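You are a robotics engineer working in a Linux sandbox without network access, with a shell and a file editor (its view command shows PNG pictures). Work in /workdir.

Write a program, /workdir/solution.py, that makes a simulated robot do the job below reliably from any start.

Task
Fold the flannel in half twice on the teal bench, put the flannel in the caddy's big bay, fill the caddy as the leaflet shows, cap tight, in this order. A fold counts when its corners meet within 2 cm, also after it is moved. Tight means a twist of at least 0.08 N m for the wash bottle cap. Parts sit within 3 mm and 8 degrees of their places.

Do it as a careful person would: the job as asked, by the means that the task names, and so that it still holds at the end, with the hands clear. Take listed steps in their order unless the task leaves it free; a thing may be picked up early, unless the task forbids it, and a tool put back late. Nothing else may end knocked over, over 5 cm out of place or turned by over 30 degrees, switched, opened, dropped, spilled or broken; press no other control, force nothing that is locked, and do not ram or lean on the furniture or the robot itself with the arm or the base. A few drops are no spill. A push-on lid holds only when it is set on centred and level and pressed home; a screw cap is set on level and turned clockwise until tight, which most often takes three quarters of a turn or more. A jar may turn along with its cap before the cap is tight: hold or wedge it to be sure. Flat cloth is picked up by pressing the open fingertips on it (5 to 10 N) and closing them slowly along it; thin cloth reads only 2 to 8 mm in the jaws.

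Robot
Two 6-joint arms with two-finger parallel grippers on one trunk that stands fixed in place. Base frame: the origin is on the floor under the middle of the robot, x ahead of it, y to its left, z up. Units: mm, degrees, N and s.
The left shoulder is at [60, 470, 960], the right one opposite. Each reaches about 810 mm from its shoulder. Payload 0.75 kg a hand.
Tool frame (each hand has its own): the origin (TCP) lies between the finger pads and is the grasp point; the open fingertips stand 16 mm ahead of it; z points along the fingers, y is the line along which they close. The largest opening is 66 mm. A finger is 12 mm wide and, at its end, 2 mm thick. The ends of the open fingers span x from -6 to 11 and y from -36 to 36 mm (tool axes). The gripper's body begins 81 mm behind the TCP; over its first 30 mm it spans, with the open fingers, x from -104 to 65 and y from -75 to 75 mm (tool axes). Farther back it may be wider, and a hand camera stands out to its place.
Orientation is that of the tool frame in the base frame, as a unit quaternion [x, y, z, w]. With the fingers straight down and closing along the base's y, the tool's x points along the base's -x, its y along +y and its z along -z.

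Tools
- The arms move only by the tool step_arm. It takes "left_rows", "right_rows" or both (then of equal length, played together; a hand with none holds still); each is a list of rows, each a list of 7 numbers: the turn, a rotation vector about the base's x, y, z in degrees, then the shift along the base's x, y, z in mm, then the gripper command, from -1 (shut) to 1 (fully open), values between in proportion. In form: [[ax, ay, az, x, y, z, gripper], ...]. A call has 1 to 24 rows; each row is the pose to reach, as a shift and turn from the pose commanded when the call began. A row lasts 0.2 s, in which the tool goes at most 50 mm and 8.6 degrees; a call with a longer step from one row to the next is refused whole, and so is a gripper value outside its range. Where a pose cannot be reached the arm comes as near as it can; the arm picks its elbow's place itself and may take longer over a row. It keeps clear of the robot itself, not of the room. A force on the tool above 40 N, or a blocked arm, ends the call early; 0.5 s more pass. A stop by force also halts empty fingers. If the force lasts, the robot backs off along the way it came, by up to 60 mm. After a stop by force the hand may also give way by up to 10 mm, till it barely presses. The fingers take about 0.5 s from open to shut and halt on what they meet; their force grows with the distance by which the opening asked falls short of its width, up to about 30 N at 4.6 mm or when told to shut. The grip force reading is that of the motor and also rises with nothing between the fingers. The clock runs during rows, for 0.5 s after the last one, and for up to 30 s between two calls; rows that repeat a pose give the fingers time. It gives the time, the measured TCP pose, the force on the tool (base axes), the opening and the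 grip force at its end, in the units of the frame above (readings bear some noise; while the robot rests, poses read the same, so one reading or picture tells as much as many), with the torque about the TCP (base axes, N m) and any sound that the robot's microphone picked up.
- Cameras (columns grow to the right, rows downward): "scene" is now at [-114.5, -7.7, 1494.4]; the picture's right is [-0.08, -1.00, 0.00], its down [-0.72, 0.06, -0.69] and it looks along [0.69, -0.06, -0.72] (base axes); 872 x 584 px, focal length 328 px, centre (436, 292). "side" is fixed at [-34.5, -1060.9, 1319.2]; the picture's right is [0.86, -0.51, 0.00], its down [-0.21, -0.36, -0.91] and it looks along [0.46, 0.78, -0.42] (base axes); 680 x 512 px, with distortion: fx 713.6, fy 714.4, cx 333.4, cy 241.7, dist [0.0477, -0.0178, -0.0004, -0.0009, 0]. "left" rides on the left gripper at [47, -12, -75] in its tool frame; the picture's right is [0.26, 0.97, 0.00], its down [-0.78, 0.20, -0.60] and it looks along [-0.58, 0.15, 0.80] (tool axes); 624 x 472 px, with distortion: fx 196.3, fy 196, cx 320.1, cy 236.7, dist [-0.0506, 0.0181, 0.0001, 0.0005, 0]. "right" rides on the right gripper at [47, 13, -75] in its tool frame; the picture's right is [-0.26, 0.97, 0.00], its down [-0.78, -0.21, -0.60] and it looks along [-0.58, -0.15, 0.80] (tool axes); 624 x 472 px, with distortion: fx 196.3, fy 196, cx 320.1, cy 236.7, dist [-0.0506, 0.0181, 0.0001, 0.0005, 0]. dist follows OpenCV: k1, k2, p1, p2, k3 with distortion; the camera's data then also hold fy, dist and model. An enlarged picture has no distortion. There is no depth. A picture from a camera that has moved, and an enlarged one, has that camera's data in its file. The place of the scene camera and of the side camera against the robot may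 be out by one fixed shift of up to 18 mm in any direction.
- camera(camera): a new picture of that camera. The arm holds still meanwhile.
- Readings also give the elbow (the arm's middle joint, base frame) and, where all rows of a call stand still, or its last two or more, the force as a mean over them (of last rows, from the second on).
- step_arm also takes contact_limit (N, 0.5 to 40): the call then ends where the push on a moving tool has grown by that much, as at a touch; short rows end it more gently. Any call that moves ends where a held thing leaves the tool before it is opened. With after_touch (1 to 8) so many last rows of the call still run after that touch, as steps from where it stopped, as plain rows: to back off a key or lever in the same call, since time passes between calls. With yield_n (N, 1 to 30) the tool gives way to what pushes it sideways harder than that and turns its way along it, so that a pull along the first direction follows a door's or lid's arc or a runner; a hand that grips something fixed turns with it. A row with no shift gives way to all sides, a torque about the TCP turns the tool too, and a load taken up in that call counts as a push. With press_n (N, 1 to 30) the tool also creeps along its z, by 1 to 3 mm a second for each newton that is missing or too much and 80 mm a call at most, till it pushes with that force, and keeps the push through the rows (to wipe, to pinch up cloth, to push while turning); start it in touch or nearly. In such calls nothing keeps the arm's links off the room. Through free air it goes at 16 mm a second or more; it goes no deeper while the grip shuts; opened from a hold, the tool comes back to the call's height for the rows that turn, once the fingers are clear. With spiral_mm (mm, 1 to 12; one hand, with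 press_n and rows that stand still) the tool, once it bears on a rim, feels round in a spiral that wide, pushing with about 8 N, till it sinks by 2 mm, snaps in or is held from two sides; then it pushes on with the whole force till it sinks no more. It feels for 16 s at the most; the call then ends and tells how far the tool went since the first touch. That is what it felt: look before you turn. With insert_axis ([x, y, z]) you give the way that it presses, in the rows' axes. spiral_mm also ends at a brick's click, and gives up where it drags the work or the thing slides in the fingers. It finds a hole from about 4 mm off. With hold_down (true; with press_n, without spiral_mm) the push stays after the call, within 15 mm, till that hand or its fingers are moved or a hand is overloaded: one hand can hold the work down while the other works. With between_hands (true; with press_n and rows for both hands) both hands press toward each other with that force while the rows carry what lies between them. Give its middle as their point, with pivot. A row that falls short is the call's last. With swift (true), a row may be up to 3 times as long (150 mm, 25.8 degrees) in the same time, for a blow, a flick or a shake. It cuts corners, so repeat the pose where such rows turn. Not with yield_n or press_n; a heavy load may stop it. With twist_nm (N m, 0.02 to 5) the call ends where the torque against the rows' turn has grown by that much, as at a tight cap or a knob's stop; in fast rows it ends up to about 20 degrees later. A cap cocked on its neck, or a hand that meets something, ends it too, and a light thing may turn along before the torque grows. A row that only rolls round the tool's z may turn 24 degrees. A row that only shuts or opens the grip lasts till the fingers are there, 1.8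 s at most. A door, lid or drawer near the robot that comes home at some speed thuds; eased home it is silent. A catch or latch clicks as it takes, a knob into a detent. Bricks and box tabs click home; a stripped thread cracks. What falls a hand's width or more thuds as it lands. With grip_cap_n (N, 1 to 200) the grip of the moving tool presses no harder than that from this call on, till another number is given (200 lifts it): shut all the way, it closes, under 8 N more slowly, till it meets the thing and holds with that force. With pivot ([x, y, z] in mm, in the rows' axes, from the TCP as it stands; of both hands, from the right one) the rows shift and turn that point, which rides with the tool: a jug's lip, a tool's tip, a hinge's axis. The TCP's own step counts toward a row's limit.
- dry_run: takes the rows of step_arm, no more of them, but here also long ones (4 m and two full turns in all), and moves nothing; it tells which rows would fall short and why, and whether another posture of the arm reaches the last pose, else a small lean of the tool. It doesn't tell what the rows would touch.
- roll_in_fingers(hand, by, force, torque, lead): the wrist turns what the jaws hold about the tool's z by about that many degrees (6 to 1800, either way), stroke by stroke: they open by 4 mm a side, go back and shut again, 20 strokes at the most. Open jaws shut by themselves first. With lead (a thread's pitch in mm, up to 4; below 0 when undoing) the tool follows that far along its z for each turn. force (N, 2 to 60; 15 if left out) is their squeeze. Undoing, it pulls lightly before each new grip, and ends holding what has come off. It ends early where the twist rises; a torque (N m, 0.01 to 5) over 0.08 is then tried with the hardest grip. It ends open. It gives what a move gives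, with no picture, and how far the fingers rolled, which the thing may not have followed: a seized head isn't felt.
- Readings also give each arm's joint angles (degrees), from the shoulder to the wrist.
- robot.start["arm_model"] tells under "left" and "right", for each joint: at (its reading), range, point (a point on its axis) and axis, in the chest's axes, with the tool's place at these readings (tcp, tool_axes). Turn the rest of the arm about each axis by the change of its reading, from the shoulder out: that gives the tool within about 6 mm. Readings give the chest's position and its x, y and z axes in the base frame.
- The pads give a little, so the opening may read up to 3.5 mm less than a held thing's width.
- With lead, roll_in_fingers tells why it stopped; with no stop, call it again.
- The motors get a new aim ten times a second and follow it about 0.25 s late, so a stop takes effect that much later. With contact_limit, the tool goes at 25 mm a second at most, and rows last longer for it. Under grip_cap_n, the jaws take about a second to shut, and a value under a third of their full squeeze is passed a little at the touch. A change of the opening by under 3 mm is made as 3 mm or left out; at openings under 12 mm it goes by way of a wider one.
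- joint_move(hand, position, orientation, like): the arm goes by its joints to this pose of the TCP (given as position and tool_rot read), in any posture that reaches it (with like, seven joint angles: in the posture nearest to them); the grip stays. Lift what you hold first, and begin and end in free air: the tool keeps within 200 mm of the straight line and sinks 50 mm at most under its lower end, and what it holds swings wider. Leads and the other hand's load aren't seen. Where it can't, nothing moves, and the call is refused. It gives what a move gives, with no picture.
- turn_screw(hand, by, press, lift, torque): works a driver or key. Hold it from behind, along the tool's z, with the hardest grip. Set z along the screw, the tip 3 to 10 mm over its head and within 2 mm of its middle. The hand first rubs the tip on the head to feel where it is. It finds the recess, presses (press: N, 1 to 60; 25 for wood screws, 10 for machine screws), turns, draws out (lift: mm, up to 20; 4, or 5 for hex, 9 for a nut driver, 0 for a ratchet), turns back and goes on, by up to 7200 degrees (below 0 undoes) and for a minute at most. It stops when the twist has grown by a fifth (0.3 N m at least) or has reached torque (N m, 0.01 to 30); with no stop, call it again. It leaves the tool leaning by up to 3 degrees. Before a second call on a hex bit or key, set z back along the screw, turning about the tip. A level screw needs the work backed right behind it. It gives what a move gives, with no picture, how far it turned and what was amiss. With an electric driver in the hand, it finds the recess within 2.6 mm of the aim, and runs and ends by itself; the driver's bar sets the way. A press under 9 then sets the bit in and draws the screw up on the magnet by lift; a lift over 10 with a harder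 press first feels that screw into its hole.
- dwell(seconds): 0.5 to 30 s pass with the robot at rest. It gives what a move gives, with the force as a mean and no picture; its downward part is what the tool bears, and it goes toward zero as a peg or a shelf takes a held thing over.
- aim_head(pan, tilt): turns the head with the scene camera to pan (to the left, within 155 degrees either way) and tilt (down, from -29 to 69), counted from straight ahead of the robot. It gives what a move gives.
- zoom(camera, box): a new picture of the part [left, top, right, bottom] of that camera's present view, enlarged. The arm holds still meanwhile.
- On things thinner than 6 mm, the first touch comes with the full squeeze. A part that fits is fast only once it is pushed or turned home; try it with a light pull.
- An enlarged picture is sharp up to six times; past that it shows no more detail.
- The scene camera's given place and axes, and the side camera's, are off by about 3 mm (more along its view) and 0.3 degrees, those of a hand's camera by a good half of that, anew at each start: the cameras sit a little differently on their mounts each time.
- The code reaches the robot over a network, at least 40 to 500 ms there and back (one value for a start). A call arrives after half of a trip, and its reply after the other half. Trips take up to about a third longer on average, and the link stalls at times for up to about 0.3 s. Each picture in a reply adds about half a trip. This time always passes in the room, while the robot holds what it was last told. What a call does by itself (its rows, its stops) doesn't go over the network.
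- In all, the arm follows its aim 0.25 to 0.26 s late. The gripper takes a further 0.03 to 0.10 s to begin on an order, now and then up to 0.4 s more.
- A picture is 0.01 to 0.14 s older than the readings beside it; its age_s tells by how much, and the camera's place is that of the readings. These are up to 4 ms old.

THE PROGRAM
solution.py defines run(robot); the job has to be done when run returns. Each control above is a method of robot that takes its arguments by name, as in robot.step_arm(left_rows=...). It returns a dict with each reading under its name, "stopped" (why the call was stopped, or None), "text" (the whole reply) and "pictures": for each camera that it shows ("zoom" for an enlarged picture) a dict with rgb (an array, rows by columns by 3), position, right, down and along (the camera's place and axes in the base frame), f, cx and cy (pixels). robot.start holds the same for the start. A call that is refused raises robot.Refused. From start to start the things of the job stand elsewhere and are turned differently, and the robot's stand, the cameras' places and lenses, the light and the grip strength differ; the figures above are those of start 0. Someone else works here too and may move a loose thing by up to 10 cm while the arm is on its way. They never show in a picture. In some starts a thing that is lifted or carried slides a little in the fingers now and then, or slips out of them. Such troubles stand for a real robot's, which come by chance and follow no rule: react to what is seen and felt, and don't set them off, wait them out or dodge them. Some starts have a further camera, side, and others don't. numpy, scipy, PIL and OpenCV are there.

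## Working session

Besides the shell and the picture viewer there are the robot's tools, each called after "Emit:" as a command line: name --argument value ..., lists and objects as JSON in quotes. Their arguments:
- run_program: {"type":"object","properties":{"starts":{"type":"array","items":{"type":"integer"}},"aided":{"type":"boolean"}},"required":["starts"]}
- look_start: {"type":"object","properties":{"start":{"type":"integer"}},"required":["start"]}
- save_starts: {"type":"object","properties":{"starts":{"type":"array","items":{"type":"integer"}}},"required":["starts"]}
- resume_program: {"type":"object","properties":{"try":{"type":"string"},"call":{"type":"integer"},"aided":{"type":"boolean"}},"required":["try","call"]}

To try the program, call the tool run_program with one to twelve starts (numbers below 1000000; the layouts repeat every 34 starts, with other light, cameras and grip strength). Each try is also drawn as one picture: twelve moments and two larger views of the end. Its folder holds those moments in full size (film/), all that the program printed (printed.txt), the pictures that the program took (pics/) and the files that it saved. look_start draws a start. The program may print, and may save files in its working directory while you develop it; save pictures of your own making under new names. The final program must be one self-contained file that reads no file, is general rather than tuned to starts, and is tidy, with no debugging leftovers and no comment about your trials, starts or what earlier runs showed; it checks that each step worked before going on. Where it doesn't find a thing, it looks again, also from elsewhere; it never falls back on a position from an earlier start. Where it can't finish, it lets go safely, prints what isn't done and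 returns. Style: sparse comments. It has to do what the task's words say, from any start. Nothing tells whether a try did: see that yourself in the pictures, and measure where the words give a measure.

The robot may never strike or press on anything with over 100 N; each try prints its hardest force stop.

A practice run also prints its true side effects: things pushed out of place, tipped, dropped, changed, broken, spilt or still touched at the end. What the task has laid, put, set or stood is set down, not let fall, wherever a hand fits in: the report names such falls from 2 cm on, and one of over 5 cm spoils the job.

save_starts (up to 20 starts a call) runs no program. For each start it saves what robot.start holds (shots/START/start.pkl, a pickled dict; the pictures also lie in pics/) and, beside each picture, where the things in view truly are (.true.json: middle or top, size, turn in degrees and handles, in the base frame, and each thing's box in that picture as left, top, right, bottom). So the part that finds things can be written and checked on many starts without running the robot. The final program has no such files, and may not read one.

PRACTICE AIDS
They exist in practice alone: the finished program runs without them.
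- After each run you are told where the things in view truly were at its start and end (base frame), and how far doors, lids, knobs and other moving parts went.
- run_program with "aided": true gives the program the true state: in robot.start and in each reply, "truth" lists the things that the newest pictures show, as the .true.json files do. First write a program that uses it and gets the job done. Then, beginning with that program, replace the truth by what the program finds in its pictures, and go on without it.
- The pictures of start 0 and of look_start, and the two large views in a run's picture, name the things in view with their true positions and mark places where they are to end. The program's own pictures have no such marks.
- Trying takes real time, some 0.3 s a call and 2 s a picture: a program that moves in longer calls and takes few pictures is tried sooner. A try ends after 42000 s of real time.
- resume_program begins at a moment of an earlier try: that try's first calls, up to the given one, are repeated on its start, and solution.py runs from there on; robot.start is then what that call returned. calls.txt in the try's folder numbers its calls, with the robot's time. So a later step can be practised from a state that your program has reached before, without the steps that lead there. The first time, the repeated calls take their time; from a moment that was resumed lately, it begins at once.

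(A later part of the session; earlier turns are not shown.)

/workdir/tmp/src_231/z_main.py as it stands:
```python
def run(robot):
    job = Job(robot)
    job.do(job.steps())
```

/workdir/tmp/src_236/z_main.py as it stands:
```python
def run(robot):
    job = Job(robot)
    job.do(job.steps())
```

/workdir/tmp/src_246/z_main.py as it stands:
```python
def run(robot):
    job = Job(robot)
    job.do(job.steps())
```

View /workdir/runs/246_start1083/film.png

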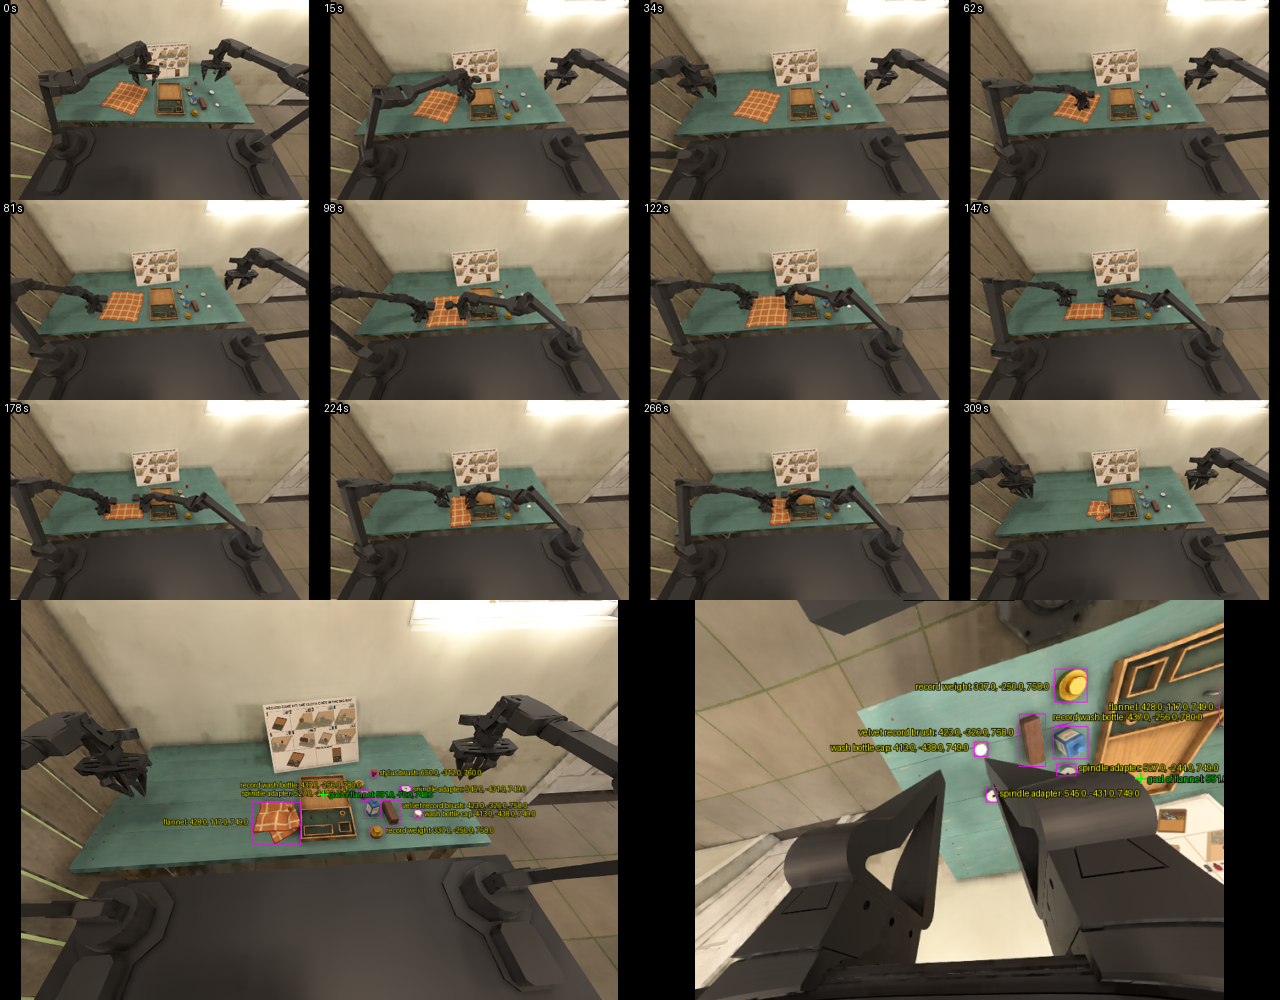

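View /workdir/runs/246_start1084/film.png

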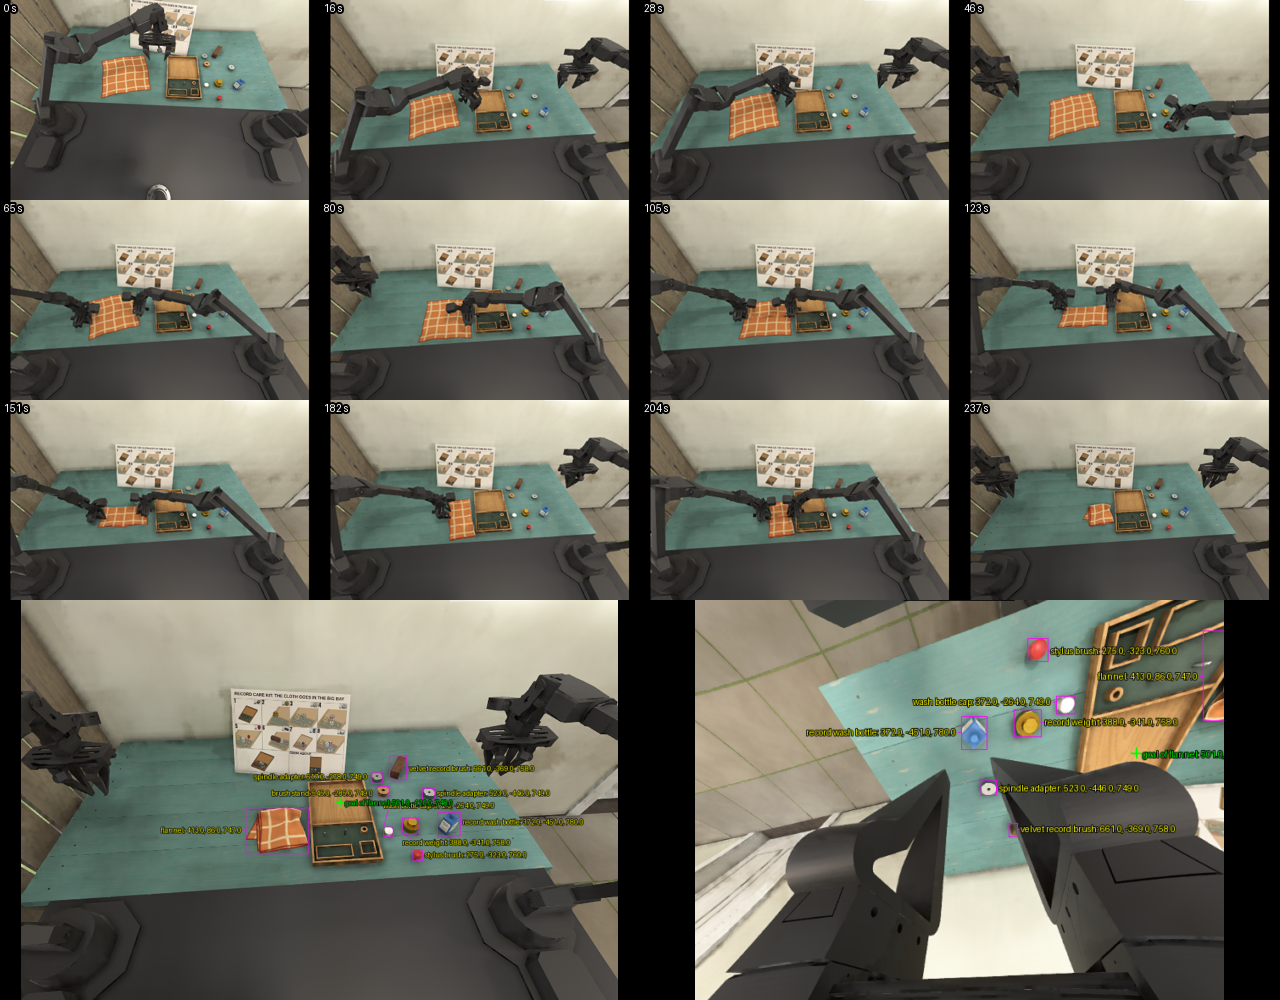

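```bash
cd /workdir; cat dev/zs.py dev/cn.py dev/zn.py dev/pm.py; cat exp/peek_only.py exp/cal.py exp/f8.py; cat dev/vx.sh; cat exp/z_base.py
```

```text
# zs.py RUN_start cols width lo hi : scene zooms of a (final build) run
from lib import *
r,s=map(int,sys.argv[1].split('_')); cols,w,lo,hi=map(int,sys.argv[2:6])
d=run_dir(r,s); ims=[];names=[]
for f in sorted(glob.glob(d+'/pics/*_zoom.png')):
    n=int(os.path.basename(f)[:3]); j=json.load(open(f[:-4]+'.json'))
    if lo<=n<=hi and j['position'][2]>1400:
        im=cv2.imread(f); ims.append(cv2.resize(im,(w,int(w*.67)),interpolation=cv2.INTER_AREA)); names.append(str(n))
save(montage(ims,cols,names,1.0)); print(len(ims),names)
# cn.py RUN_start : call numbers of the scene zooms
import sys,glob,json
d=glob.glob('/workdir/runs/'+sys.argv[1].replace('_','_start'))[0]
z=[l.split()[0] for l in open(d+'/calls.txt') if 'zoom' in l]
print(*['%s=%s'%(f[-13:-10],c) for f,c in zip(sorted(glob.glob(d+'/pics/*_zoom.json')),z) if json.load(open(f))['position'][2]>1400])
# zn.py RUN_start cols width n1 n2 ... : these zooms of a (final build) run
from lib import *
r,s=map(int,sys.argv[1].split('_')); cols,w=map(int,sys.argv[2:4])
d=run_dir(r,s); ims=[];names=[]
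for n in sys.argv[4:]:
    im=cv2.imread(d+'/pics/%03d_zoom.png'%int(n)); h=int(w*.75); k=min(w/im.shape[1],h/im.shape[0]); im=cv2.resize(im,None,fx=k,fy=k,interpolation=cv2.INTER_AREA)
    o=np.zeros((h,w,3),np.uint8); o[:im.shape[0],:im.shape[1]]=im[:h,:w]; ims.append(o); names.append(n)
save(montage(ims,cols,names,1.0))
# pm.py w RUN.. : zoom/left/right of peek_only runs
from lib import *
w=int(sys.argv[1]); ims=[];names=[]
for r in sys.argv[2:]:
    d=run_dir(int(r))
    for k in ('zoom','left','right'):
        im=cv2.imread(sorted(glob.glob(d+'/pics/*_%s.png'%k))[-1]); ims.append(cv2.resize(im,(w,int(w*.72)),interpolation=cv2.INTER_AREA)); names.append(r+k)
save(montage(ims,3,names,1.0))
import numpy as np
def run(robot):
    s = robot.start
    print({k: s[k] for k in s if k not in ('pictures', 'truth', 'arm_model', 'text')})
    r = robot.camera(camera='scene'); p = r['pictures']['scene']
    f = [t for t in r.get('truth', []) if t['name'] == 'flannel']
    c = np.array(f[0]['centre'], float) if f else np.array([400, 200, 780.])
    X = np.array([p['right'], p['down'], p['along']]) @ (c - p['position'])
    u, v = X[:2] / X[2] * p['f'] + (p['cx'], p['cy'])
    robot.zoom(camera='scene', box=[int(u - 90), int(v - 68), int(u + 90), int(v + 52)])
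    for cam in ('left', 'right'):
        robot.camera(camera=cam)
def experiment(job):
    job.get_ready()
def experiment(job):
    steps = job.steps()
    job.do(steps[job.caddy is not None:3])
#!/bin/bash
cd /workdir
cat > /tmp/x.py <<G
def experiment(job):
    revive(job); outline = job.packet(); peek(job, 'start'); corner = job.bay @ pose((92, 97, 0))
    $2
    job.let_be(); outline = job.packet(); peek(job, 'end'); note(outline.creases_from(corner))
G
cat exp/z_base.py /tmp/x.py > exp/z1.py; ./build.py exp/z1.py runs/$1
def revive(job):
    for arm in job.hands:
        arm.take(job.robot.start); arm.grip = arm.grip_for(arm.width if arm.width > 12 else 0); arm.rest(); arm.sync()
def peek(job, what):
    c = apply(job.bay, (92, 97, 0))
    v = job.scene(widened(c[None] + vec(-60, -50, 0), 100))
    keep_view(v, what=what)
    f = true_thing(job.robot, 'flannel'); b = true_thing(job.robot, "caddy's big bay")
    if b: job.tb = np.array(b[0]['top']) + (92, 97, 0)
    if f:
        P = np.array(f[0]['own_corners']) - job.tb
        note('PEEK', what, np.round(P[[0, 3, 2, 1]]).astype(int).tolist(), 'top', f[0]['top_z'] - 748, 'max %.0f' % np.linalg.norm(P[:, None] - P[None], axis=2).max())
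def logged_drag(job):
    def drag(poses, spot, width):
        arm = job.right
        first, *way = (level_pose(arm, above(apply(T, spot), BAY[2] + 3), heading(T[:3, 1]) - 12) for T in poses)
        job.set_on(arm, first, width); peek(job, 'on')
        for k, T in enumerate(way):
            arm.go(T, speed=40); peek(job, 's%d' % k)
        arm.go(shifted(arm.aim, 50 * UP), speed=60)
    job.drag = drag
def guarded(job, outline, row, before, after, at=(-18, -26), high=10, log=True):
    left, right = job.hands
    corner = job.bay @ pose((92, 97, 0))
    start = outline.folded_corner()
    free = apply(inv(start), outline.points)[:, 1].max() + 14
    hold = lambda T: level_pose(right, above(apply(T, (78, row, 0)), BAY[2] + 3), heading(T[:3, 1]) - 12)
    def way(stops, tag):
        Ts = [hold(corner @ flat_pose(-x, -(y if y > 50 else free + y), turn, 0)) for x, y, turn in stops]
        if not log: return right.go(*Ts, speed=40)
        for k, T in enumerate(Ts):
            right.go(T, speed=40); peek(job, '%s%d' % (tag, k))
            note('   lag', gap(T, right.T)[:3], right.value('wrist_force'))
    job.set_on(right, hold(start), 66)
    way(before, 'b')
    if at:
        G = tip_pose(left, above(apply(corner, (*at, 0)), BAY[2] + high), lean=30)
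        note('guard', left.stretch(G), 180 - tilt_of(G))
        job.travel(shifted(G, 40 * UP), arm=left, width=0)
        left.go(shifted(G, 10 * UP), speed=60, trim=True)
        left.go(G, speed=30, trim=True)
        note('guard tip', tip_height(left) - BAY[2], apply(inv(corner) @ left.T, (4, 0, TIP)))
        if log: peek(job, 'guard')
    way(after, 's')
    job.let_be2()
def let_be2(job):
    for arm in job.hands:
        if arm.aim[2, 3] < BENCH + 60: arm.go(arm.raised(arm.aim, 80), speed=60)
Job.let_be2 = let_be2
def corners(job, what, view=None):
    f = true_thing(job.robot, 'flannel')
    if f:
        P = np.array(f[0]['own_corners'])
        note('CORN', what, np.round(P[[0, 3, 2, 1]] - (0, 0, BENCH)).astype(int).tolist(), 'top', f[0]['top_z'] - BENCH, 'max %.0f' % np.linalg.norm(P[:, None] - P[None], axis=2).max())
def scoop2(job, arm, outline, along=68, dip=18, pin=None, deep=19, ends=((42, 20, 36), (46, 22, 0)), dip2=None, log=True):
    crease = outline.folded_corner(0)
    other = job.left if arm is job.right else job.right
    def at(inward, height, width, dip=dip):
        p = above(apply(crease, (along, inward, 0)), height)
        return level_pose(arm, p, outline.yaw, 6, outline.yaw + 5, dip, width)
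    def look(what):
        if not log: return
        c = above(apply(crease, (along, 25, 0)), BENCH + 10)
        keep_view(arm.look(widened(c[None], 55)), what=what + ' hand')
        keep_view(job.scene(widened(c[None], 110)), what=what); corners(job, what)
    if pin:
        job.set_on(other, tip_pose(other, above(apply(crease, (along, pin, 0)), 2), lean=40), 0, 4)
    job.set_on(arm, at(-12, 0, OPEN), OPEN, 2)
    arm.go(at(deep, 0, OPEN), speed=30)
    note('  tips', apply(inv(crease) @ arm.T, (4, -33, TIP)), tip_height(arm))
    d2 = dip if dip2 is None else dip2
    way = np.linspace((deep + 3, 2, 61, dip), (*ends[0], d2), 6)
    way = np.r_[way, np.linspace((*ends[0], d2), (*ends[1], d2), 6)]
    arm.follow([at(*stop) for stop in way], width=way[:, 2])
    if pin: job.rise(other, 80)
    arm.go(at(55, 50, 0, d2), speed=50); look('held')
    note('  crease', arm.width)
    return arm.width > 1.2
def nip(job, arm, outline, along=72, out=-10, W=38, dip=4, force=6):
    crease = outline.folded_corner(0)
    def at(inward, height, width, dip=dip):
        p = above(apply(crease, (along, inward, 0)), height)
        return level_pose(arm, p, outline.yaw, 6, outline.yaw + 5, dip, width)
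    def look(what):
        c = above(apply(crease, (along, 25, 0)), BENCH + 10)
        keep_view(arm.look(widened(c[None], 55)), what=what + ' hand')
        keep_view(job.scene(widened(c[None], 110)), what=what); corners(job, what)
    job.set_on(arm, at(out, 0, W), W, force); look('on')
    job.gather([arm], force); look('shut')
    note('  pinch', arm.width)
    arm.go(at(20, 22, 0, 10), at(45, 50, 0, 18), speed=50); look('held')
    note('  crease', arm.width)
    return arm.width > 1.2
def tuck(job, outline, along=105, way=((88, 22, 9), (70, 20, 9), (52, 16, 9)), log=True):
    arm = job.right
    corner = job.bay @ pose((92, 97, 0))
    x = apply(inv(corner) @ outline.folded_corner(), (along, 80, 0))[0]
    def at(drive, guard, high):
        width = drive - guard
        return level_pose(arm, above(apply(corner, (x, -drive, 0)), BAY[2] + 2), 0, 10, None, np.degrees(np.arcsin((high - 2) / width)), width)
    job.set_on(arm, at(*way[0]), way[0][0] - way[0][1], 4); peek(job, 'on')
    def tips(): note('   tips', [apply(inv(corner) @ arm.T, (4, s * arm.width / 2, TIP)) - (0, 0, BAY[2]) for s in (-1, 1)], 'lean', 180 - tilt_of(arm.T), arm.value('wrist_force'))
    tips()
    for a, b in zip(way, way[1:]):
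        w = np.linspace(a, b, 5)[1:]
        arm.follow([at(*s) for s in w], width=w[:, 0] - w[:, 1]); peek(job, 't'); tips()
    keep_view(arm.look(widened(apply(corner, (-30, -30, 15))[None], 60)), what='hand')
    arm.go(shifted(arm.aim, 50 * UP), speed=60)
def guarded1(job, outline, row=42, at=(-26, -23), first=(20, 44), lift=9, log=True):
    left, right = job.hands
    corner = job.bay @ pose((92, 97, 0))
    start = outline.folded_corner()
    free = apply(inv(start), outline.points)[:, 1].max() + 14
    hold = lambda T: level_pose(right, above(apply(T, (78, row, 0)), BAY[2] + 3), heading(T[:3, 1]) - 6, 20)
    def way(stops, tag):
        right.go(*[hold(corner @ flat_pose(-x, -y, turn, 0)) for x, y, turn in stops], speed=40)
        if log: peek(job, tag)
    job.set_on(right, hold(start), 66)
    way(((172, free, 0), (132, free, -2), (146, free, -1), (146, free - first[0], 0)), 'placed')
    job.set_on(left, tip_pose(left, above(apply(corner, (*at, 0)), BAY[2] + 3), yaw=20, lean=35), 0, 2)
    note('guard tip', 180 - tilt_of(left.T), apply(inv(corner) @ left.T, (4, 0, TIP)) - (0, 0, BAY[2]))
    way(((146, free - first[1], 1),), 'ruck')
    left.go(shifted(left.aim, lift * UP), speed=40)
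    note('guard tip', apply(inv(corner) @ left.T, (4, 0, TIP)) - (0, 0, BAY[2]))
    if log: peek(job, 'lifted')
    way(((146, 111, 2),), 'deep')
    way(((146, 132, 0), (128, 132, -2), (137, SQUARED, 1)), 'last')
    job.let_be2()
def guarded1b(job, outline, row=42, at=(-40, -20), first=(20, 44), log=True):
    left, right = job.hands
    corner = job.bay @ pose((92, 97, 0))
    start = outline.folded_corner()
    free = apply(inv(start), outline.points)[:, 1].max() + 14
    hold = lambda T: level_pose(right, above(apply(T, (78, row, 0)), BAY[2] + 3), heading(T[:3, 1]) - 6, 20)
    def way(stops, tag):
        right.go(*[hold(corner @ flat_pose(-x, -y, turn, 0)) for x, y, turn in stops], speed=40)
        if log: peek(job, tag)
    job.set_on(right, hold(start), 66)
    way(((168, free, 0), (168, free - first[0], 0)), 'placed')
    job.set_on(left, tip_pose(left, above(apply(corner, (*at, 0)), BAY[2] + 3), yaw=20, lean=35), 0, 2)
    note('guard tip', 180 - tilt_of(left.T), apply(inv(corner) @ left.T, (4, 0, TIP)) - (0, 0, BAY[2]))
    way(((168, free - first[1], 0),), 'ruck')
    left.go(shifted(left.aim, vec(0, 20, 50)), speed=40)
    way(((168, free - 8, 0),), 'lifted')
    way(((168, 111, 2),), 'deep')
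    way(((160, 132, 0), (128, 132, -2), (137, SQUARED, 1)), 'last')
    job.let_be2()
def guarded2(job, outline, row=42, at=(-24, -18), first=36, log=True):
    left, right = job.hands
    corner = job.bay @ pose((92, 97, 0))
    start = outline.folded_corner()
    free = apply(inv(start), outline.points)[:, 1].max() + 14
    note('free', free)
    hold = lambda T: level_pose(right, above(apply(T, (78, row, 0)), BAY[2] + 3), heading(T[:3, 1]) - 6, 20)
    def way(stops, tag):
        right.go(*[hold(corner @ flat_pose(-x, -y, turn, 0)) for x, y, turn in stops], speed=40)
        if log: peek(job, tag)
    def pat():
        G = tip_pose(left, above(apply(corner, (*at, 0)), BAY[2] + 3), yaw=20, lean=35)
        job.travel(shifted(G, vec(0, 12, 42)), arm=left, width=0)
        left.go(shifted(G, vec(0, 8, 22)), shifted(G, 12 * UP), speed=50, trim=True)
        job.press([left], 12, 2, 1)
        note('guard tip', 180 - tilt_of(left.T), apply(inv(corner) @ left.T, (4, 0, TIP)) - (0, 0, BAY[2]))
        left.go(shifted(left.aim, vec(0, 8, 40)), speed=60)
        if log: peek(job, 'lifted')
    job.set_on(right, hold(start), 66)
    way(((172, free, 0), (132, free, -2), (146, free, -1), (146, free - first, 1)), 'placed')
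    pat()
    way(((146, 111, 2),), 'deep')
    way(((146, 132, 0), (128, 132, -2), (137, SQUARED, 1)), 'last')
    pat()
    job.let_be2()
def wipe(job, x=-22, arm=None, way=((-4, 45), (-6, 26), (-16, 14), (-20, 8))):
    corner = job.bay @ pose((92, 97, 0))
    arm = arm or min(job.hands, key=lambda arm: norm(apply(corner, (x, 10, 0)) - arm.shoulder))
    def at(y, z):
        p = above(apply(corner, (x, y, 0)), BAY[2] + z)
        return level_pose(arm, p, arm.bearing(p), 10)
    job.travel(at(*way[0]), arm=arm, width=0)
    arm.go(at(way[0][0], 36), speed=40, trim=True)
    arm.go(*(at(*s) for s in way[1:]), speed=40, trim=True)
    job.press([arm], 5, 2, 1)
    note('wipe tip', arm.side, 180 - tilt_of(arm.T), apply(inv(corner) @ arm.T, (4, 0, TIP)) - (0, 0, BAY[2]))
    peek(job, 'wiped')
    arm.go(shifted(arm.aim, 50 * UP), speed=60)
def tent(job, outline, along=68, way=((-8, 0, 44), (0, 2, 28), (8, 7, 0)), dip=12, haul=True):
    arm = job.left if job.right_reach(outline.T[:3, 3]) > 718 else job.right
    crease = outline.folded_corner(0)
    def at(inward, height, width, dip=dip):
        p = above(apply(crease, (along, inward, 0)), height)
        return level_pose(arm, p, outline.yaw, 6, outline.yaw + 5, dip, width)
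    def look(what):
        c = above(apply(crease, (along, 25, 0)), BENCH + 10)
        keep_view(arm.look(widened(c[None], 55)), what=what + ' hand'); corners(job, what)
        note('   tips', [apply(inv(crease) @ arm.T, (4, s * arm.width / 2, TIP)) for s in (-1, 1)])
    job.set_on(arm, at(*way[0]), way[0][2], 2); look('on')
    w = np.concatenate([np.linspace(a, b, 5)[1:] for a, b in zip(way, way[1:])])
    arm.follow([at(*stop) for stop in w], width=w[:, 2]); look('shut')
    note('  pinch', arm.width)
    arm.go(at(25, 25, 0), at(50, 50, 0, 18), speed=50); look('held')
    note('  crease', arm.width)
    if haul and arm.width > 1.2: job.haul(arm)
def nip2(job, outline, along=68, out=-8, W=62, dip=2, force=14, ridge=21):
    arm = job.left if job.right_reach(outline.T[:3, 3]) > 718 else job.right
    crease = outline.folded_corner(0)
    def at(inward, height, width, dip=dip):
        p = above(apply(crease, (along, inward, 0)), height)
        return level_pose(arm, p, outline.yaw, 6, outline.yaw + 5, dip, width)
    def look(what):
        c = above(apply(crease, (along, 25, 0)), BENCH + 10)
        keep_view(arm.look(widened(c[None], 55)), what=what + ' hand'); corners(job, what)
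        note('   tips', [apply(inv(crease) @ arm.T, (4, s * arm.width / 2, TIP)) for s in (-1, 1)])
    job.set_on(arm, at(out, 0, W), W, force); look('on')
    job.gather([arm], force, ridge); look('shut')
    note('  pinch', arm.width)
    arm.go(at(35, 25, 0, 10), at(60, 50, 0, 18), speed=50); look('held')
    note('  crease', arm.width)
    if arm.width > 1.2: job.haul(arm)
def scoop3(job, outline, along=68, dip=8, dip2=20, force=10, lean=2, deep=19):
    arm = job.left if job.right_reach(outline.T[:3, 3]) > 718 else job.right
    crease = outline.folded_corner(0)
    def at(inward, height, width, dip=dip):
        p = above(apply(crease, (along, inward, 0)), height)
        return level_pose(arm, p, outline.yaw, lean, outline.yaw + 5, dip, width)
    job.set_on(arm, at(-14, 0, OPEN), OPEN, force)
    arm.go(at(deep, 0, OPEN), speed=30)
    note('  tips', apply(inv(crease) @ arm.T, (4, -33, TIP)), tip_height(arm), (inv(crease) @ arm.T)[:3, 2])
    way = np.r_[np.linspace((deep + 3, 2, 61, dip), (42, 20, 36, dip2), 6), np.linspace((42, 20, 36, dip2), (46, 22, 0, dip2), 6)]
    arm.follow([at(*stop) for stop in way], width=way[:, 2])
    arm.go(at(55, 50, 0, dip2), speed=50)
    c = above(apply(crease, (along, 45, 0)), BENCH + 30)
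    keep_view(arm.look(widened(c[None], 55)), what='held hand'); corners(job, 'held')
    note('  crease', arm.width)
    if arm.width > 1.2: job.haul(arm)
def scoop4(job, outline, along=68, dip=30, force=6, lean=6, stops=((4, 0, 66), (20, 8, 36), (24, 10, 0))):
    arm = job.left if job.right_reach(outline.T[:3, 3]) > 718 else job.right
    crease = outline.folded_corner(0)
    def at(inward, height, width):
        p = above(apply(crease, (along, inward, 0)), height)
        return level_pose(arm, p, outline.yaw, lean, outline.yaw + 5, dip, width)
    def look(what):
        c = above(apply(crease, (along, 25, 0)), BENCH + 15)
        keep_view(arm.look(widened(c[None], 50)), what=what + ' hand'); corners(job, what)
        note('   tips', [apply(inv(crease) @ arm.T, (4, s * arm.width / 2, TIP)) for s in (-1, 1)])
    job.set_on(arm, at(-14, 0, OPEN), OPEN, force)
    arm.go(at(*stops[0]), speed=30); arm.push = 0.0
    for a, b in zip(stops, stops[1:]):
        way = np.linspace(a, b, 7)[1:]
        arm.follow([at(*stop) for stop in way], width=way[:, 2]); look('s')
    arm.go(at(50, 50, 0), speed=50); look('held')
    note('  crease', arm.width)
    if arm.width > 1.2: job.haul(arm)
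```

```bash
cd /workdir/dev; cat calls.py f2s.py; python3 cn.py 246_1083; python3 cn.py 246_1084; tail -30 ../runs/246_start1083/calls.txt | cut -c1-150; ls ../runs/246_start1083
```

```text
import sys,pickle,glob,numpy as np
np.set_printoptions(linewidth=200,suppress=True,precision=1)
a=sys.argv[1].split('_'); d=sorted(glob.glob(f'/workdir/runs/{int(a[0]):03d}_*'+('start'+a[1] if len(a)>1 else '')))[0]
lo,hi=int(sys.argv[2]),int(sys.argv[3]); sides=sys.argv[4].split(',') if len(sys.argv)>4 else ['right']
for n,name,kw,r in pickle.load(open(d+'/log.pkl','rb')):
    if lo<=n<=hi:
        s=''
        for side in sides:
            rows=kw.get(side+'_rows')
            if rows: s+=f' {side[0]}rows{len(rows)} last{np.array(rows[-1])}'
            if side+'_position' in r: s+=f" pos{np.array(r[side+'_position'])} w{r[side+'_width']} gf{r[side+'_grasp_force']} F{np.array(r[side+'_wrist_force'])} j6={r[side+'_joint angles'][-1]}"
        print(n,name,{k:v for k,v in kw.items() if 'rows' not in k and k not in('position','orientation','like','box')},s,r.get('stopped') or '', r.get('sound') or '')
import sys,glob,re,numpy as np,ast
rows=[]
for d in sorted(glob.glob('/workdir/runs/*')):
    r=int(d.split('/')[-1][:3])
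    if r<int(sys.argv[1]): continue
    try: L=open(d+'/notes.txt').read().split('\n')
    except OSError: continue
    st=0;W={};lift=None
    for l in L:
        m=re.match(r'\[(\d+) \d+s\] *(.*)',l)
        if not m: continue
        n,t=m.groups()
        if 'placed2' in t: st=1;W={}
        elif st and t.startswith('ridge'): W.setdefault(t.split()[1],[]).append(t.split()[2][:3])
        elif st and t.startswith('TRUE lifted'): lift=n
        elif st and 'fold2' in t: st=2
        elif st==2 and t.startswith('TRUE'):
            P=np.array(ast.literal_eval(t[t.index('['):t.rindex(']')+1]),float)[[0,3,2,1]]; Q=(P-P[0])[1:]
            print('%-14s'%d.split('/')[-1],lift,'L',','.join(W.get('left',[])),'R',','.join(W.get('right',[])),'a',*(-Q[:,0]).astype(int),' s',*Q[:,1].astype(int),' m',t.split()[-1]); st=0
008=7 040=32 051=40 070=53 094=72 111=85 133=104 168=135 169=136 170=137
008=7 040=32 057=44 082=64 102=80 138=111 139=112 140=113
108 250.6 s zoom
109 251.0 s zoom
110 252.3 s step_arm
111 253.5 s step_arm
112 254.5 s step_arm
113 255.6 s step_arm
114 257.6 s step_arm
115 259.4 s step_arm
116 261.4 s step_arm
117 263.0 s step_arm
118 264.2 s step_arm
119 264.4 s zoom
120 265.8 s step_arm
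121 266.9 s step_arm
122 267.9 s step_arm
123 270.3 s step_arm
124 271.9 s step_arm
125 278.8 s step_arm
126 282.4 s step_arm
127 285.5 s step_arm
128 290.3 s step_arm
129 292.3 s step_arm
130 294.9 s step_arm
131 296.9 s step_arm
132 301.3 s step_arm
133 303.1 s step_arm
134 307.7 s step_arm
135 308.0 s zoom
136 308.5 s zoom
137 309.1 s zoom
calls.txt
film
film.png
pics
printed.txt
solution.py
```

```bash
cd /workdir/dev; python3 zn.py 246_1083 3 520 111 133 168; cp ../tmp/a.png ../tmp/a1.png; python3 zn.py 246_1084 3 520 82 102 138; python3 -c "
import cv2,numpy as np
a=cv2.imread('../tmp/a1.png');b=cv2.imread('../tmp/a.png');cv2.imwrite('../tmp/a.png',np.vstack([a,b]))"; sed -n 80,113p ../runs/246_start1084/calls.txt | tr '\n' ';'; sed -n 104,110p ../runs/246_start1083/calls.txt | tr '\n' ';'; ls ../runs/246_start1084/pics | tail -40 | tr '\n' ' '
```

```text
80 177.6 s zoom;81 182.2 s step_arm;82 187.4 s step_arm;83 188.6 s step_arm;84 188.8 s zoom;85 189.1 s zoom;86 190.3 s step_arm;87 191.7 s step_arm;88 192.6 s step_arm;89 193.5 s step_arm;90 194.5 s step_arm;91 196.2 s step_arm;92 197.6 s step_arm;93 198.5 s step_arm;94 199.5 s step_arm;95 200.5 s step_arm;96 201.8 s step_arm;97 203.7 s step_arm;98 205.3 s step_arm;99 206.4 s step_arm;100 210.0 s step_arm;101 212.7 s step_arm;102 216.8 s step_arm;103 218.6 s step_arm;104 221.1 s step_arm;105 223.0 s step_arm;106 224.0 s joint_move;107 228.3 s step_arm;108 230.3 s step_arm;109 231.2 s joint_move;110 235.6 s step_arm;111 235.8 s zoom;112 236.2 s zoom;113 236.7 s zoom;104 238.9 s zoom;105 243.6 s step_arm;106 249.2 s step_arm;107 250.3 s step_arm;108 250.6 s zoom;109 251.0 s zoom;110 252.3 s step_arm;013_left.json 013_left.png 016_left.json 016_left.png 018_left.json 018_left.png 021_left.json 021_left.png 026_right.json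 026_right.png 029_right.json 029_right.png 031_right.json 031_right.png 034_right.json 034_right.png 036_right.json 036_right.png 040_zoom.json 040_zoom.png 057_zoom.json 057_zoom.png 062_zoom.json 062_zoom.png 063_zoom.json 063_zoom.png 082_zoom.json 082_zoom.png 102_zoom.json 102_zoom.png 107_zoom.json 107_zoom.png 108_zoom.json 108_zoom.png 138_zoom.json 138_zoom.png 139_zoom.json 139_zoom.png 140_zoom.json 140_zoom.png 
```

View /workdir/tmp/a.png

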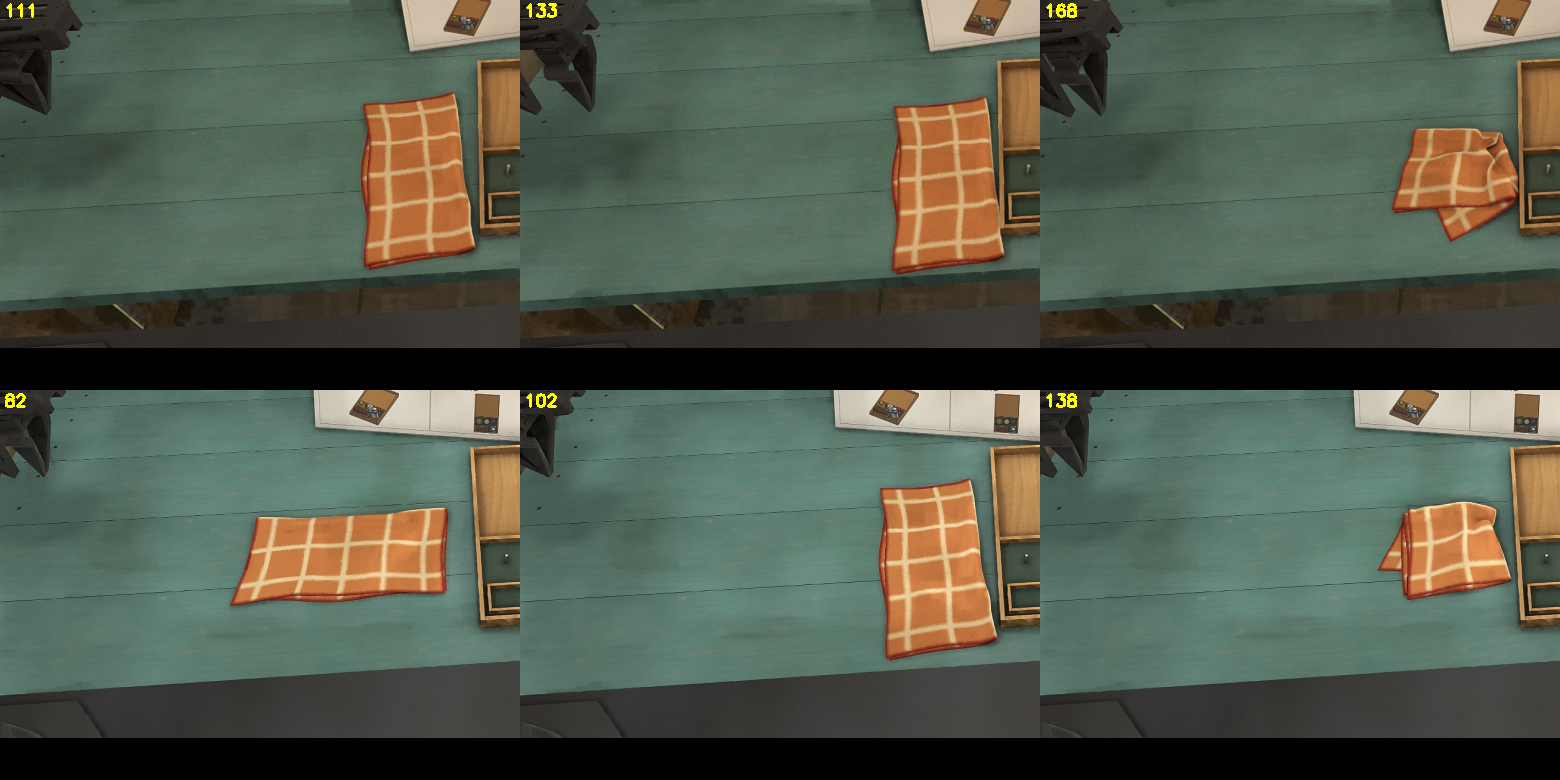

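```bash
cd /workdir; ./build.py exp/cal.py; cat build.py; cat dev/harness.py 2>/dev/null | head -120; ls dev | tr '\n' ' '
```

```text
2314 lines
#!/usr/bin/env python3
"""build.py final | build.py exp/x.py [checkpoint.pkl]"""
import sys, glob, re, base64, zlib, pickle, os
SRC = os.environ.get('SRC', '/workdir/src')
parts = [open(f).read().rstrip('\n') for f in sorted(glob.glob(SRC + '/[a-y]_*.py'))]
if sys.argv[1] == 'final':
    text = '\n\n\n'.join(parts + [open(SRC + '/z_main.py').read()])
    text = '\n'.join(l for l in text.split('\n') if not l.rstrip().endswith('#dev'))
else:
    state = ''
    if len(sys.argv) > 2:
        raw = open(sys.argv[2], 'rb').read(); state = base64.b64encode(zlib.compress(raw)).decode()
        print('resume at call', pickle.loads(raw)['call'])
    text = '\n\n\n'.join(parts + [open('/workdir/dev/harness.py').read(), 'STATE = %r' % state, open(sys.argv[1]).read()])
compile(text, 'solution.py', 'exec')
names = re.findall(r'^(?:def|class) (\w+)', text, re.M)
assert len(names) == len(set(names)), [n for n in names if names.count(n) > 1]
open('/workdir/solution.py', 'w').write(text); print(len(text.split('\n')), 'lines')
# ---- dev harness (never in the final file)
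import pickle, time, base64, zlib, traceback
np.set_printoptions(linewidth=200, suppress=True, precision=2)
_NOTES = []
class Logged:
    def __init__(s, robot, first=0):
        s._r = robot; s.n = first; s.start = robot.start; s.Refused = robot.Refused; s.log = [(first, 'start', {}, s._slim(robot.start))]
        s.truth = {}; s._truth(robot.start); s.clock = robot.start.get('clock', 0)
    def _truth(s, r):
        t = r.get('truth')
        if t: s.last_truth = t
    def _slim(s, r):
        r = dict(r); r['pictures'] = {k: {a: b for a, b in p.items() if a != 'rgb'} for k, p in (r.get('pictures') or {}).items()}
        return r
    def __getattr__(s, name):
        f = getattr(s._r, name)
        def call(**kw):
            r = f(**kw); s.n += 1; s.log.append((s.n, name, kw, s._slim(r))); s._truth(r); s.clock = r.get('clock', s.clock)
            if r.get('stopped'): note('STOP', r['stopped'])
            if 'heard' in r.get('text', ''): note('SOUND', [l for l in r['text'].split('\n') if 'heard' in l])
            return r
        return call
_ROBOT = [None]
def note(*a):
    r = _ROBOT[0]
    line = ('[%d %.0fs] ' % (r.n, r.clock) if r else '') + ' '.join(('%.2f' % x) if isinstance(x, float) else str(x) for x in a)
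    _NOTES.append(line)
    if r is None: print(line)
    else:
        with open('notes.txt', 'a') as f: f.write(line + '\n')
KEPT = ('Part', 'Solid', 'Pattern')
def _plain(o):
    if isinstance(o, View): return ('__view__', {k: v for k, v in o.__dict__.items() if k not in ('rgb', 'hidden')})
    if type(o).__name__ in KEPT: return ('__obj__', type(o).__name__, _plain(o.__dict__))
    if isinstance(o, dict): return {k: _plain(v) for k, v in o.items() if k not in ('robot', 'pictures', 'dev_at')}
    if type(o) in (list, tuple): return type(o)(_plain(v) for v in o)
    if type(o).__name__ == 'Arm': return ('__arm__', o.side)
    return o
def checkpoint(job, name):
    if _ROBOT[0] is None: return
    st = dict(call=job.robot.n, job=_plain(job.__dict__), left=_plain(job.left.__dict__), right=_plain(job.right.__dict__))
    name += '+' * sum(('CHECKPOINT ' + name) == l.split('] ', 1)[-1].rstrip('+') for l in _NOTES)
    pickle.dump(st, open('ck_%s.pkl' % name, 'wb')); note('CHECKPOINT', name)
def restore(robot, st):
    job = Job.__new__(Job); arms = {side: Arm.__new__(Arm) for side in ('left', 'right')}
    def back(o):
        if type(o) is tuple and len(o) > 1 and isinstance(o[0], str):
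            if o[0] == '__arm__': return arms[o[1]]
            if o[0] == '__view__':
                v = View.__new__(View); v.__dict__.update(o[1]); v.hidden = np.zeros(v.size[::-1].astype(int), bool); return v
            if o[0] == '__obj__':
                c = globals()[o[1]]; v = c.__new__(c); v.__dict__.update(back(o[2])); return v
        if isinstance(o, dict): return {k: back(v) for k, v in o.items()}
        if type(o) in (list, tuple): return type(o)(back(v) for v in o)
        return o
    for side, a in arms.items(): a.adrift = False; a.push = 0.0; a.__dict__.update(back(st[side])); a.robot = robot; a.limits[2, 0] = 19 * DEG
    job.__dict__.update(back(st['job'])); job.robot = robot
    job.__dict__.setdefault('area', job.caddy[:3, 3].copy())
    if isinstance(job.leaflet, Solid): job.leaflet = inv(job.leaflet.back) @ pose((-87, 0, 0))
    job.__dict__.setdefault('load', None)
    job.__dict__.setdefault('parts', [Part(name) for name in KINDS for _ in range(2 if name == 'adapter' else 1)])
    job.__dict__.setdefault('pattern', None); job.hands = job.left, job.right
    for p in job.parts: p.__dict__.setdefault('upset', False)
    return job
def keep(name, **things):
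    pickle.dump(_plain(things), open('%s.pkl' % name, 'wb'))
def keep_view(view, **more):
    if _ROBOT[0] is None: return
    d = dict(view.__dict__); d['hidden'] = zlib.compress(np.packbits(d['hidden']).tobytes()); d['jpg'] = cv2.imencode('.png', d.pop('rgb'))[1]
    pickle.dump(dict(view=('__view__', d), truth=_ROBOT[0].__dict__.get('last_truth'), **_plain(more)), open('view_%03d.pkl' % _ROBOT[0].n, 'wb'))
def true_thing(robot, name):
    return [t for t in robot.__dict__.get('last_truth', []) if t['name'] == name]
def run(robot):
    st = pickle.loads(zlib.decompress(base64.b64decode(STATE))) if STATE else None
    robot = Logged(robot, st['call'] if st else 0); _ROBOT[0] = robot; t0 = time.time()
    try:
        experiment(restore(robot, st) if st else Job(robot))
    except Exception:
        note(traceback.format_exc()); print(traceback.format_exc()[-150:])
    note('END wall', time.time() - t0, 'cpu', time.process_time())
    pickle.dump(robot.log, open('log.pkl', 'wb'))
def tip_height(arm):
    return min(apply(arm.T, (x, y * arm.width / 2, TIP))[2] for x in (-2, 10) for y in (-1, 1)) - BENCH
def cloth_note(job, view, what, **more):
    keep_view(view, what=what, **more)
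    f = true_thing(job.robot, 'flannel'); c = true_thing(job.robot, 'record care caddy')
    if c: job.off = np.r_[job.caddy[:2, 3] - c[0]['centre'][:2], 0]
    if not f: return
    P = np.array(f[0]['own_corners']) + getattr(job, 'off', 0) - UP * BENCH
    D = np.linalg.norm(P[:, None] - P[None], axis=2)
    note('   TRUE', what, np.round(P).astype(int).tolist(), 'top', f[0]['top_z'] - BENCH, 'AB %.0f DC %.0f max %.0f' % (D[0, 3], D[1, 2], D.max()))
def _stopped(self, *a):
    Exception.__init__(self, *a); note('STOPPED', *a)
Stopped.__init__ = _stopped
ba.pkl ba.py bays.py bore.py cad.py calls.py capv.py cc.py cn.py corners.py cw.py dips.py dry.py dry2.py ed.py eh.sh em.py em2.py ends.py f1.py f2s.py fin.py fits.py fl0.py fl1.py fl2.py fl3.py fs.py geo0.py hang.py harness.py hem.py hem2.py hh.py hs.py kb.py kc.py kc2.py kin0.py kv.py kv2.py kv3.py lay.py leaf.py lib.py mid.py nose.py nt.sh nv.py ov.py p0.py p1.py p2.py p3.py p4.py p5.py p6.py p7.py p8.py p9.py pin.py pinpath.py pk.py pm.py q2.py q3.py q4.py q5.py red.py red2.py red3.py red4.py rest.py rg.py rv.py sel2.sh st.py stag.py stiff.py sum.py t1.py t2.py t3.py t4.py t5.py t53.py t6.py t_hide.py tc.py tips.py top.py var.sh vg.sh vh.sh vo.sh vs.sh vt.py vt.sh vt2.py vt3.py vw.sh vx.sh x.py zc.py zn.py zp.py zq.py zs.py 
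```

Emit:
run_program --starts '[1083,1084,1087]' --aided true

```text
start 1083: the program ran to its end; ended at 56 s after 31 calls; force stops 0; side effects: none; picture: runs/247_start1083/film.png
truly, at the start (base frame, mm): flannel middle [504.0, 295.0, 741.0], its own corners [[400.0, 491.0, 741.0], [312.0, 202.0, 741.0], [600.0, 107.0, 741.0], [689.0, 396.0, 743.0]], 100% lying open; teal bench top [620.0, 80.0, 740.0], turned -90.0 degrees; caddy's big bay top [551.0, -70.0, 748.0], turned -90.0 degrees; velvet record brush middle [423.0, -326.0, 758.0], turned -174.0 degrees; record wash bottle middle [437.0, -256.0, 780.0], turned 109.0 degrees; record weight middle [337.0, -250.0, 758.0], turned -115.0 degrees; spindle adapter middle [545.0, -431.0, 749.0], turned 11.0 degrees; spindle adapter middle [527.0, -244.0, 749.0], turned -9.0 degrees; stylus brush middle [650.0, -312.0, 760.0], turned -111.0 degrees; wash bottle cap middle [413.0, -438.0, 749.0], turned -100.0 degrees; brush stand middle [595.0, -235.0, 749.0], turned 180.0 degrees; record care caddy middle [485.0, -70.0, 761.0], turned -90.0 degrees
truly, at the end (base frame, mm): flannel middle [504.0, 295.0, 741.0], its own corners [[400.0, 491.0, 741.0], [312.0, 202.0, 741.0], [600.0, 107.0, 741.0], [689.0, 396.0, 743.0]], 100% lying open; teal bench top [620.0, 80.0, 740.0], turned -90.0 degrees; caddy's big bay top [551.0, -70.0, 748.0], turned -90.0 degrees; velvet record brush middle [423.0, -326.0, 758.0], turned -174.0 degrees; record wash bottle middle [437.0, -256.0, 780.0], turned 109.0 degrees; record weight middle [337.0, -250.0, 758.0], turned -115.0 degrees; spindle adapter middle [545.0, -431.0, 749.0], turned 11.0 degrees; spindle adapter middle [527.0,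 -244.0, 749.0], turned -9.0 degrees; stylus brush middle [650.0, -312.0, 760.0], turned -111.0 degrees; wash bottle cap middle [413.0, -438.0, 749.0], turned -100.0 degrees

start 1084: the program ran to its end; ended at 53 s after 31 calls; force stops 0; side effects: none; picture: runs/247_start1084/film.png
truly, at the start (base frame, mm): flannel middle [443.0, 256.0, 741.0], its own corners [[252.0, 368.0, 741.0], [329.0, 76.0, 741.0], [624.0, 148.0, 741.0], [547.0, 440.0, 743.0]], 100% lying open; teal bench top [570.0, 30.0, 740.0], turned -90.0 degrees; caddy's big bay top [501.0, -120.0, 748.0], turned -90.0 degrees; velvet record brush middle [661.0, -369.0, 758.0], turned -31.0 degrees; record wash bottle middle [372.0, -451.0, 780.0], turned -60.0 degrees; record weight middle [388.0, -341.0, 758.0], turned 41.0 degrees; spindle adapter middle [523.0, -446.0, 749.0], turned -149.0 degrees; spindle adapter middle [617.0, -278.0, 749.0], turned 58.0 degrees; stylus brush middle [275.0, -323.0, 760.0], turned -61.0 degrees; wash bottle cap middle [372.0, -264.0, 749.0], turned 17.0 degrees; record care caddy middle [435.0, -120.0, 761.0], turned -90.0 degrees; leaflet middle [749.0, 38.0, 873.0], turned -100.0 degrees; brush stand middle [545.0, -285.0, 749.0], turned -180.0 degrees
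truly, at the end (base frame, mm): flannel middle [443.0, 256.0, 741.0], its own corners [[252.0, 368.0, 741.0], [329.0, 76.0, 741.0], [624.0, 148.0, 741.0], [547.0, 440.0, 743.0]], 100% lying open; teal bench top [570.0, 30.0, 740.0], turned -90.0 degrees; caddy's big bay top [501.0, -120.0, 748.0], turned -90.0 degrees; velvet record brush middle [661.0, -369.0, 758.0], turned -31.0 degrees; record wash bottle middle [372.0, -451.0, 780.0], turned -60.0 degrees; record weight middle [388.0, -341.0, 758.0], turned 41.0 degrees; spindle adapter middle [523.0, -446.0, 749.0], turned -149.0 degrees; spindle adapter middle [617.0, -278.0, 749.0], turned 58.0 degrees; stylus brush middle [275.0, -323.0, 760.0], turned -61.0 degrees; wash bottle cap middle [372.0, -264.0, 749.0], turned 17.0 degrees; brush stand middle [545.0, -285.0, 749.0], turned -180.0 degrees

start 1087: the program ran to its end; ended at 48 s after 31 calls; force stops 0; side effects: none; picture: runs/247_start1087/film.png
truly, at the start (base frame, mm): flannel middle [458.0, 272.0, 741.0], its own corners [[298.0, 426.0, 741.0], [304.0, 124.0, 741.0], [608.0, 124.0, 741.0], [602.0, 426.0, 743.0]], 100% lying open; teal bench top [570.0, 130.0, 740.0], turned -90.0 degrees; caddy's big bay top [501.0, -20.0, 748.0], turned -90.0 degrees; velvet record brush middle [648.0, -177.0, 758.0], turned -85.0 degrees; record wash bottle middle [312.0, -208.0, 780.0], turned -135.0 degrees; record weight middle [326.0, -303.0, 758.0], turned 83.0 degrees; spindle adapter middle [425.0, -211.0, 749.0], turned 179.0 degrees; spindle adapter middle [617.0, -344.0, 749.0], turned 86.0 degrees; stylus brush middle [510.0, -267.0, 760.0], turned -5.0 degrees; wash bottle cap middle [409.0, -330.0, 749.0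], turned -178.0 degrees; brush stand middle [545.0, -185.0, 749.0], turned 180.0 degrees; record care caddy middle [435.0, -20.0, 761.0], turned -90.0 degrees
truly, at the end (base frame, mm): flannel middle [458.0, 272.0, 741.0], its own corners [[298.0, 426.0, 741.0], [304.0, 124.0, 741.0], [608.0, 124.0, 741.0], [602.0, 426.0, 743.0]], 100% lying open; teal bench top [570.0, 130.0, 740.0], turned -90.0 degrees; caddy's big bay top [501.0, -20.0, 748.0], turned -90.0 degrees; velvet record brush middle [648.0, -177.0, 758.0], turned -85.0 degrees; record wash bottle middle [312.0, -208.0, 780.0], turned -135.0 degrees; record weight middle [326.0, -303.0, 758.0], turned 83.0 degrees; spindle adapter middle [425.0, -211.0, 749.0], turned 179.0 degrees; spindle adapter middle [617.0, -344.0, 749.0], turned 86.0 degrees; stylus brush middle [510.0, -267.0, 760.0], turned -5.0 degrees; wash bottle cap middle [409.0, -330.0, 749.0], turned -178.0 degrees
```

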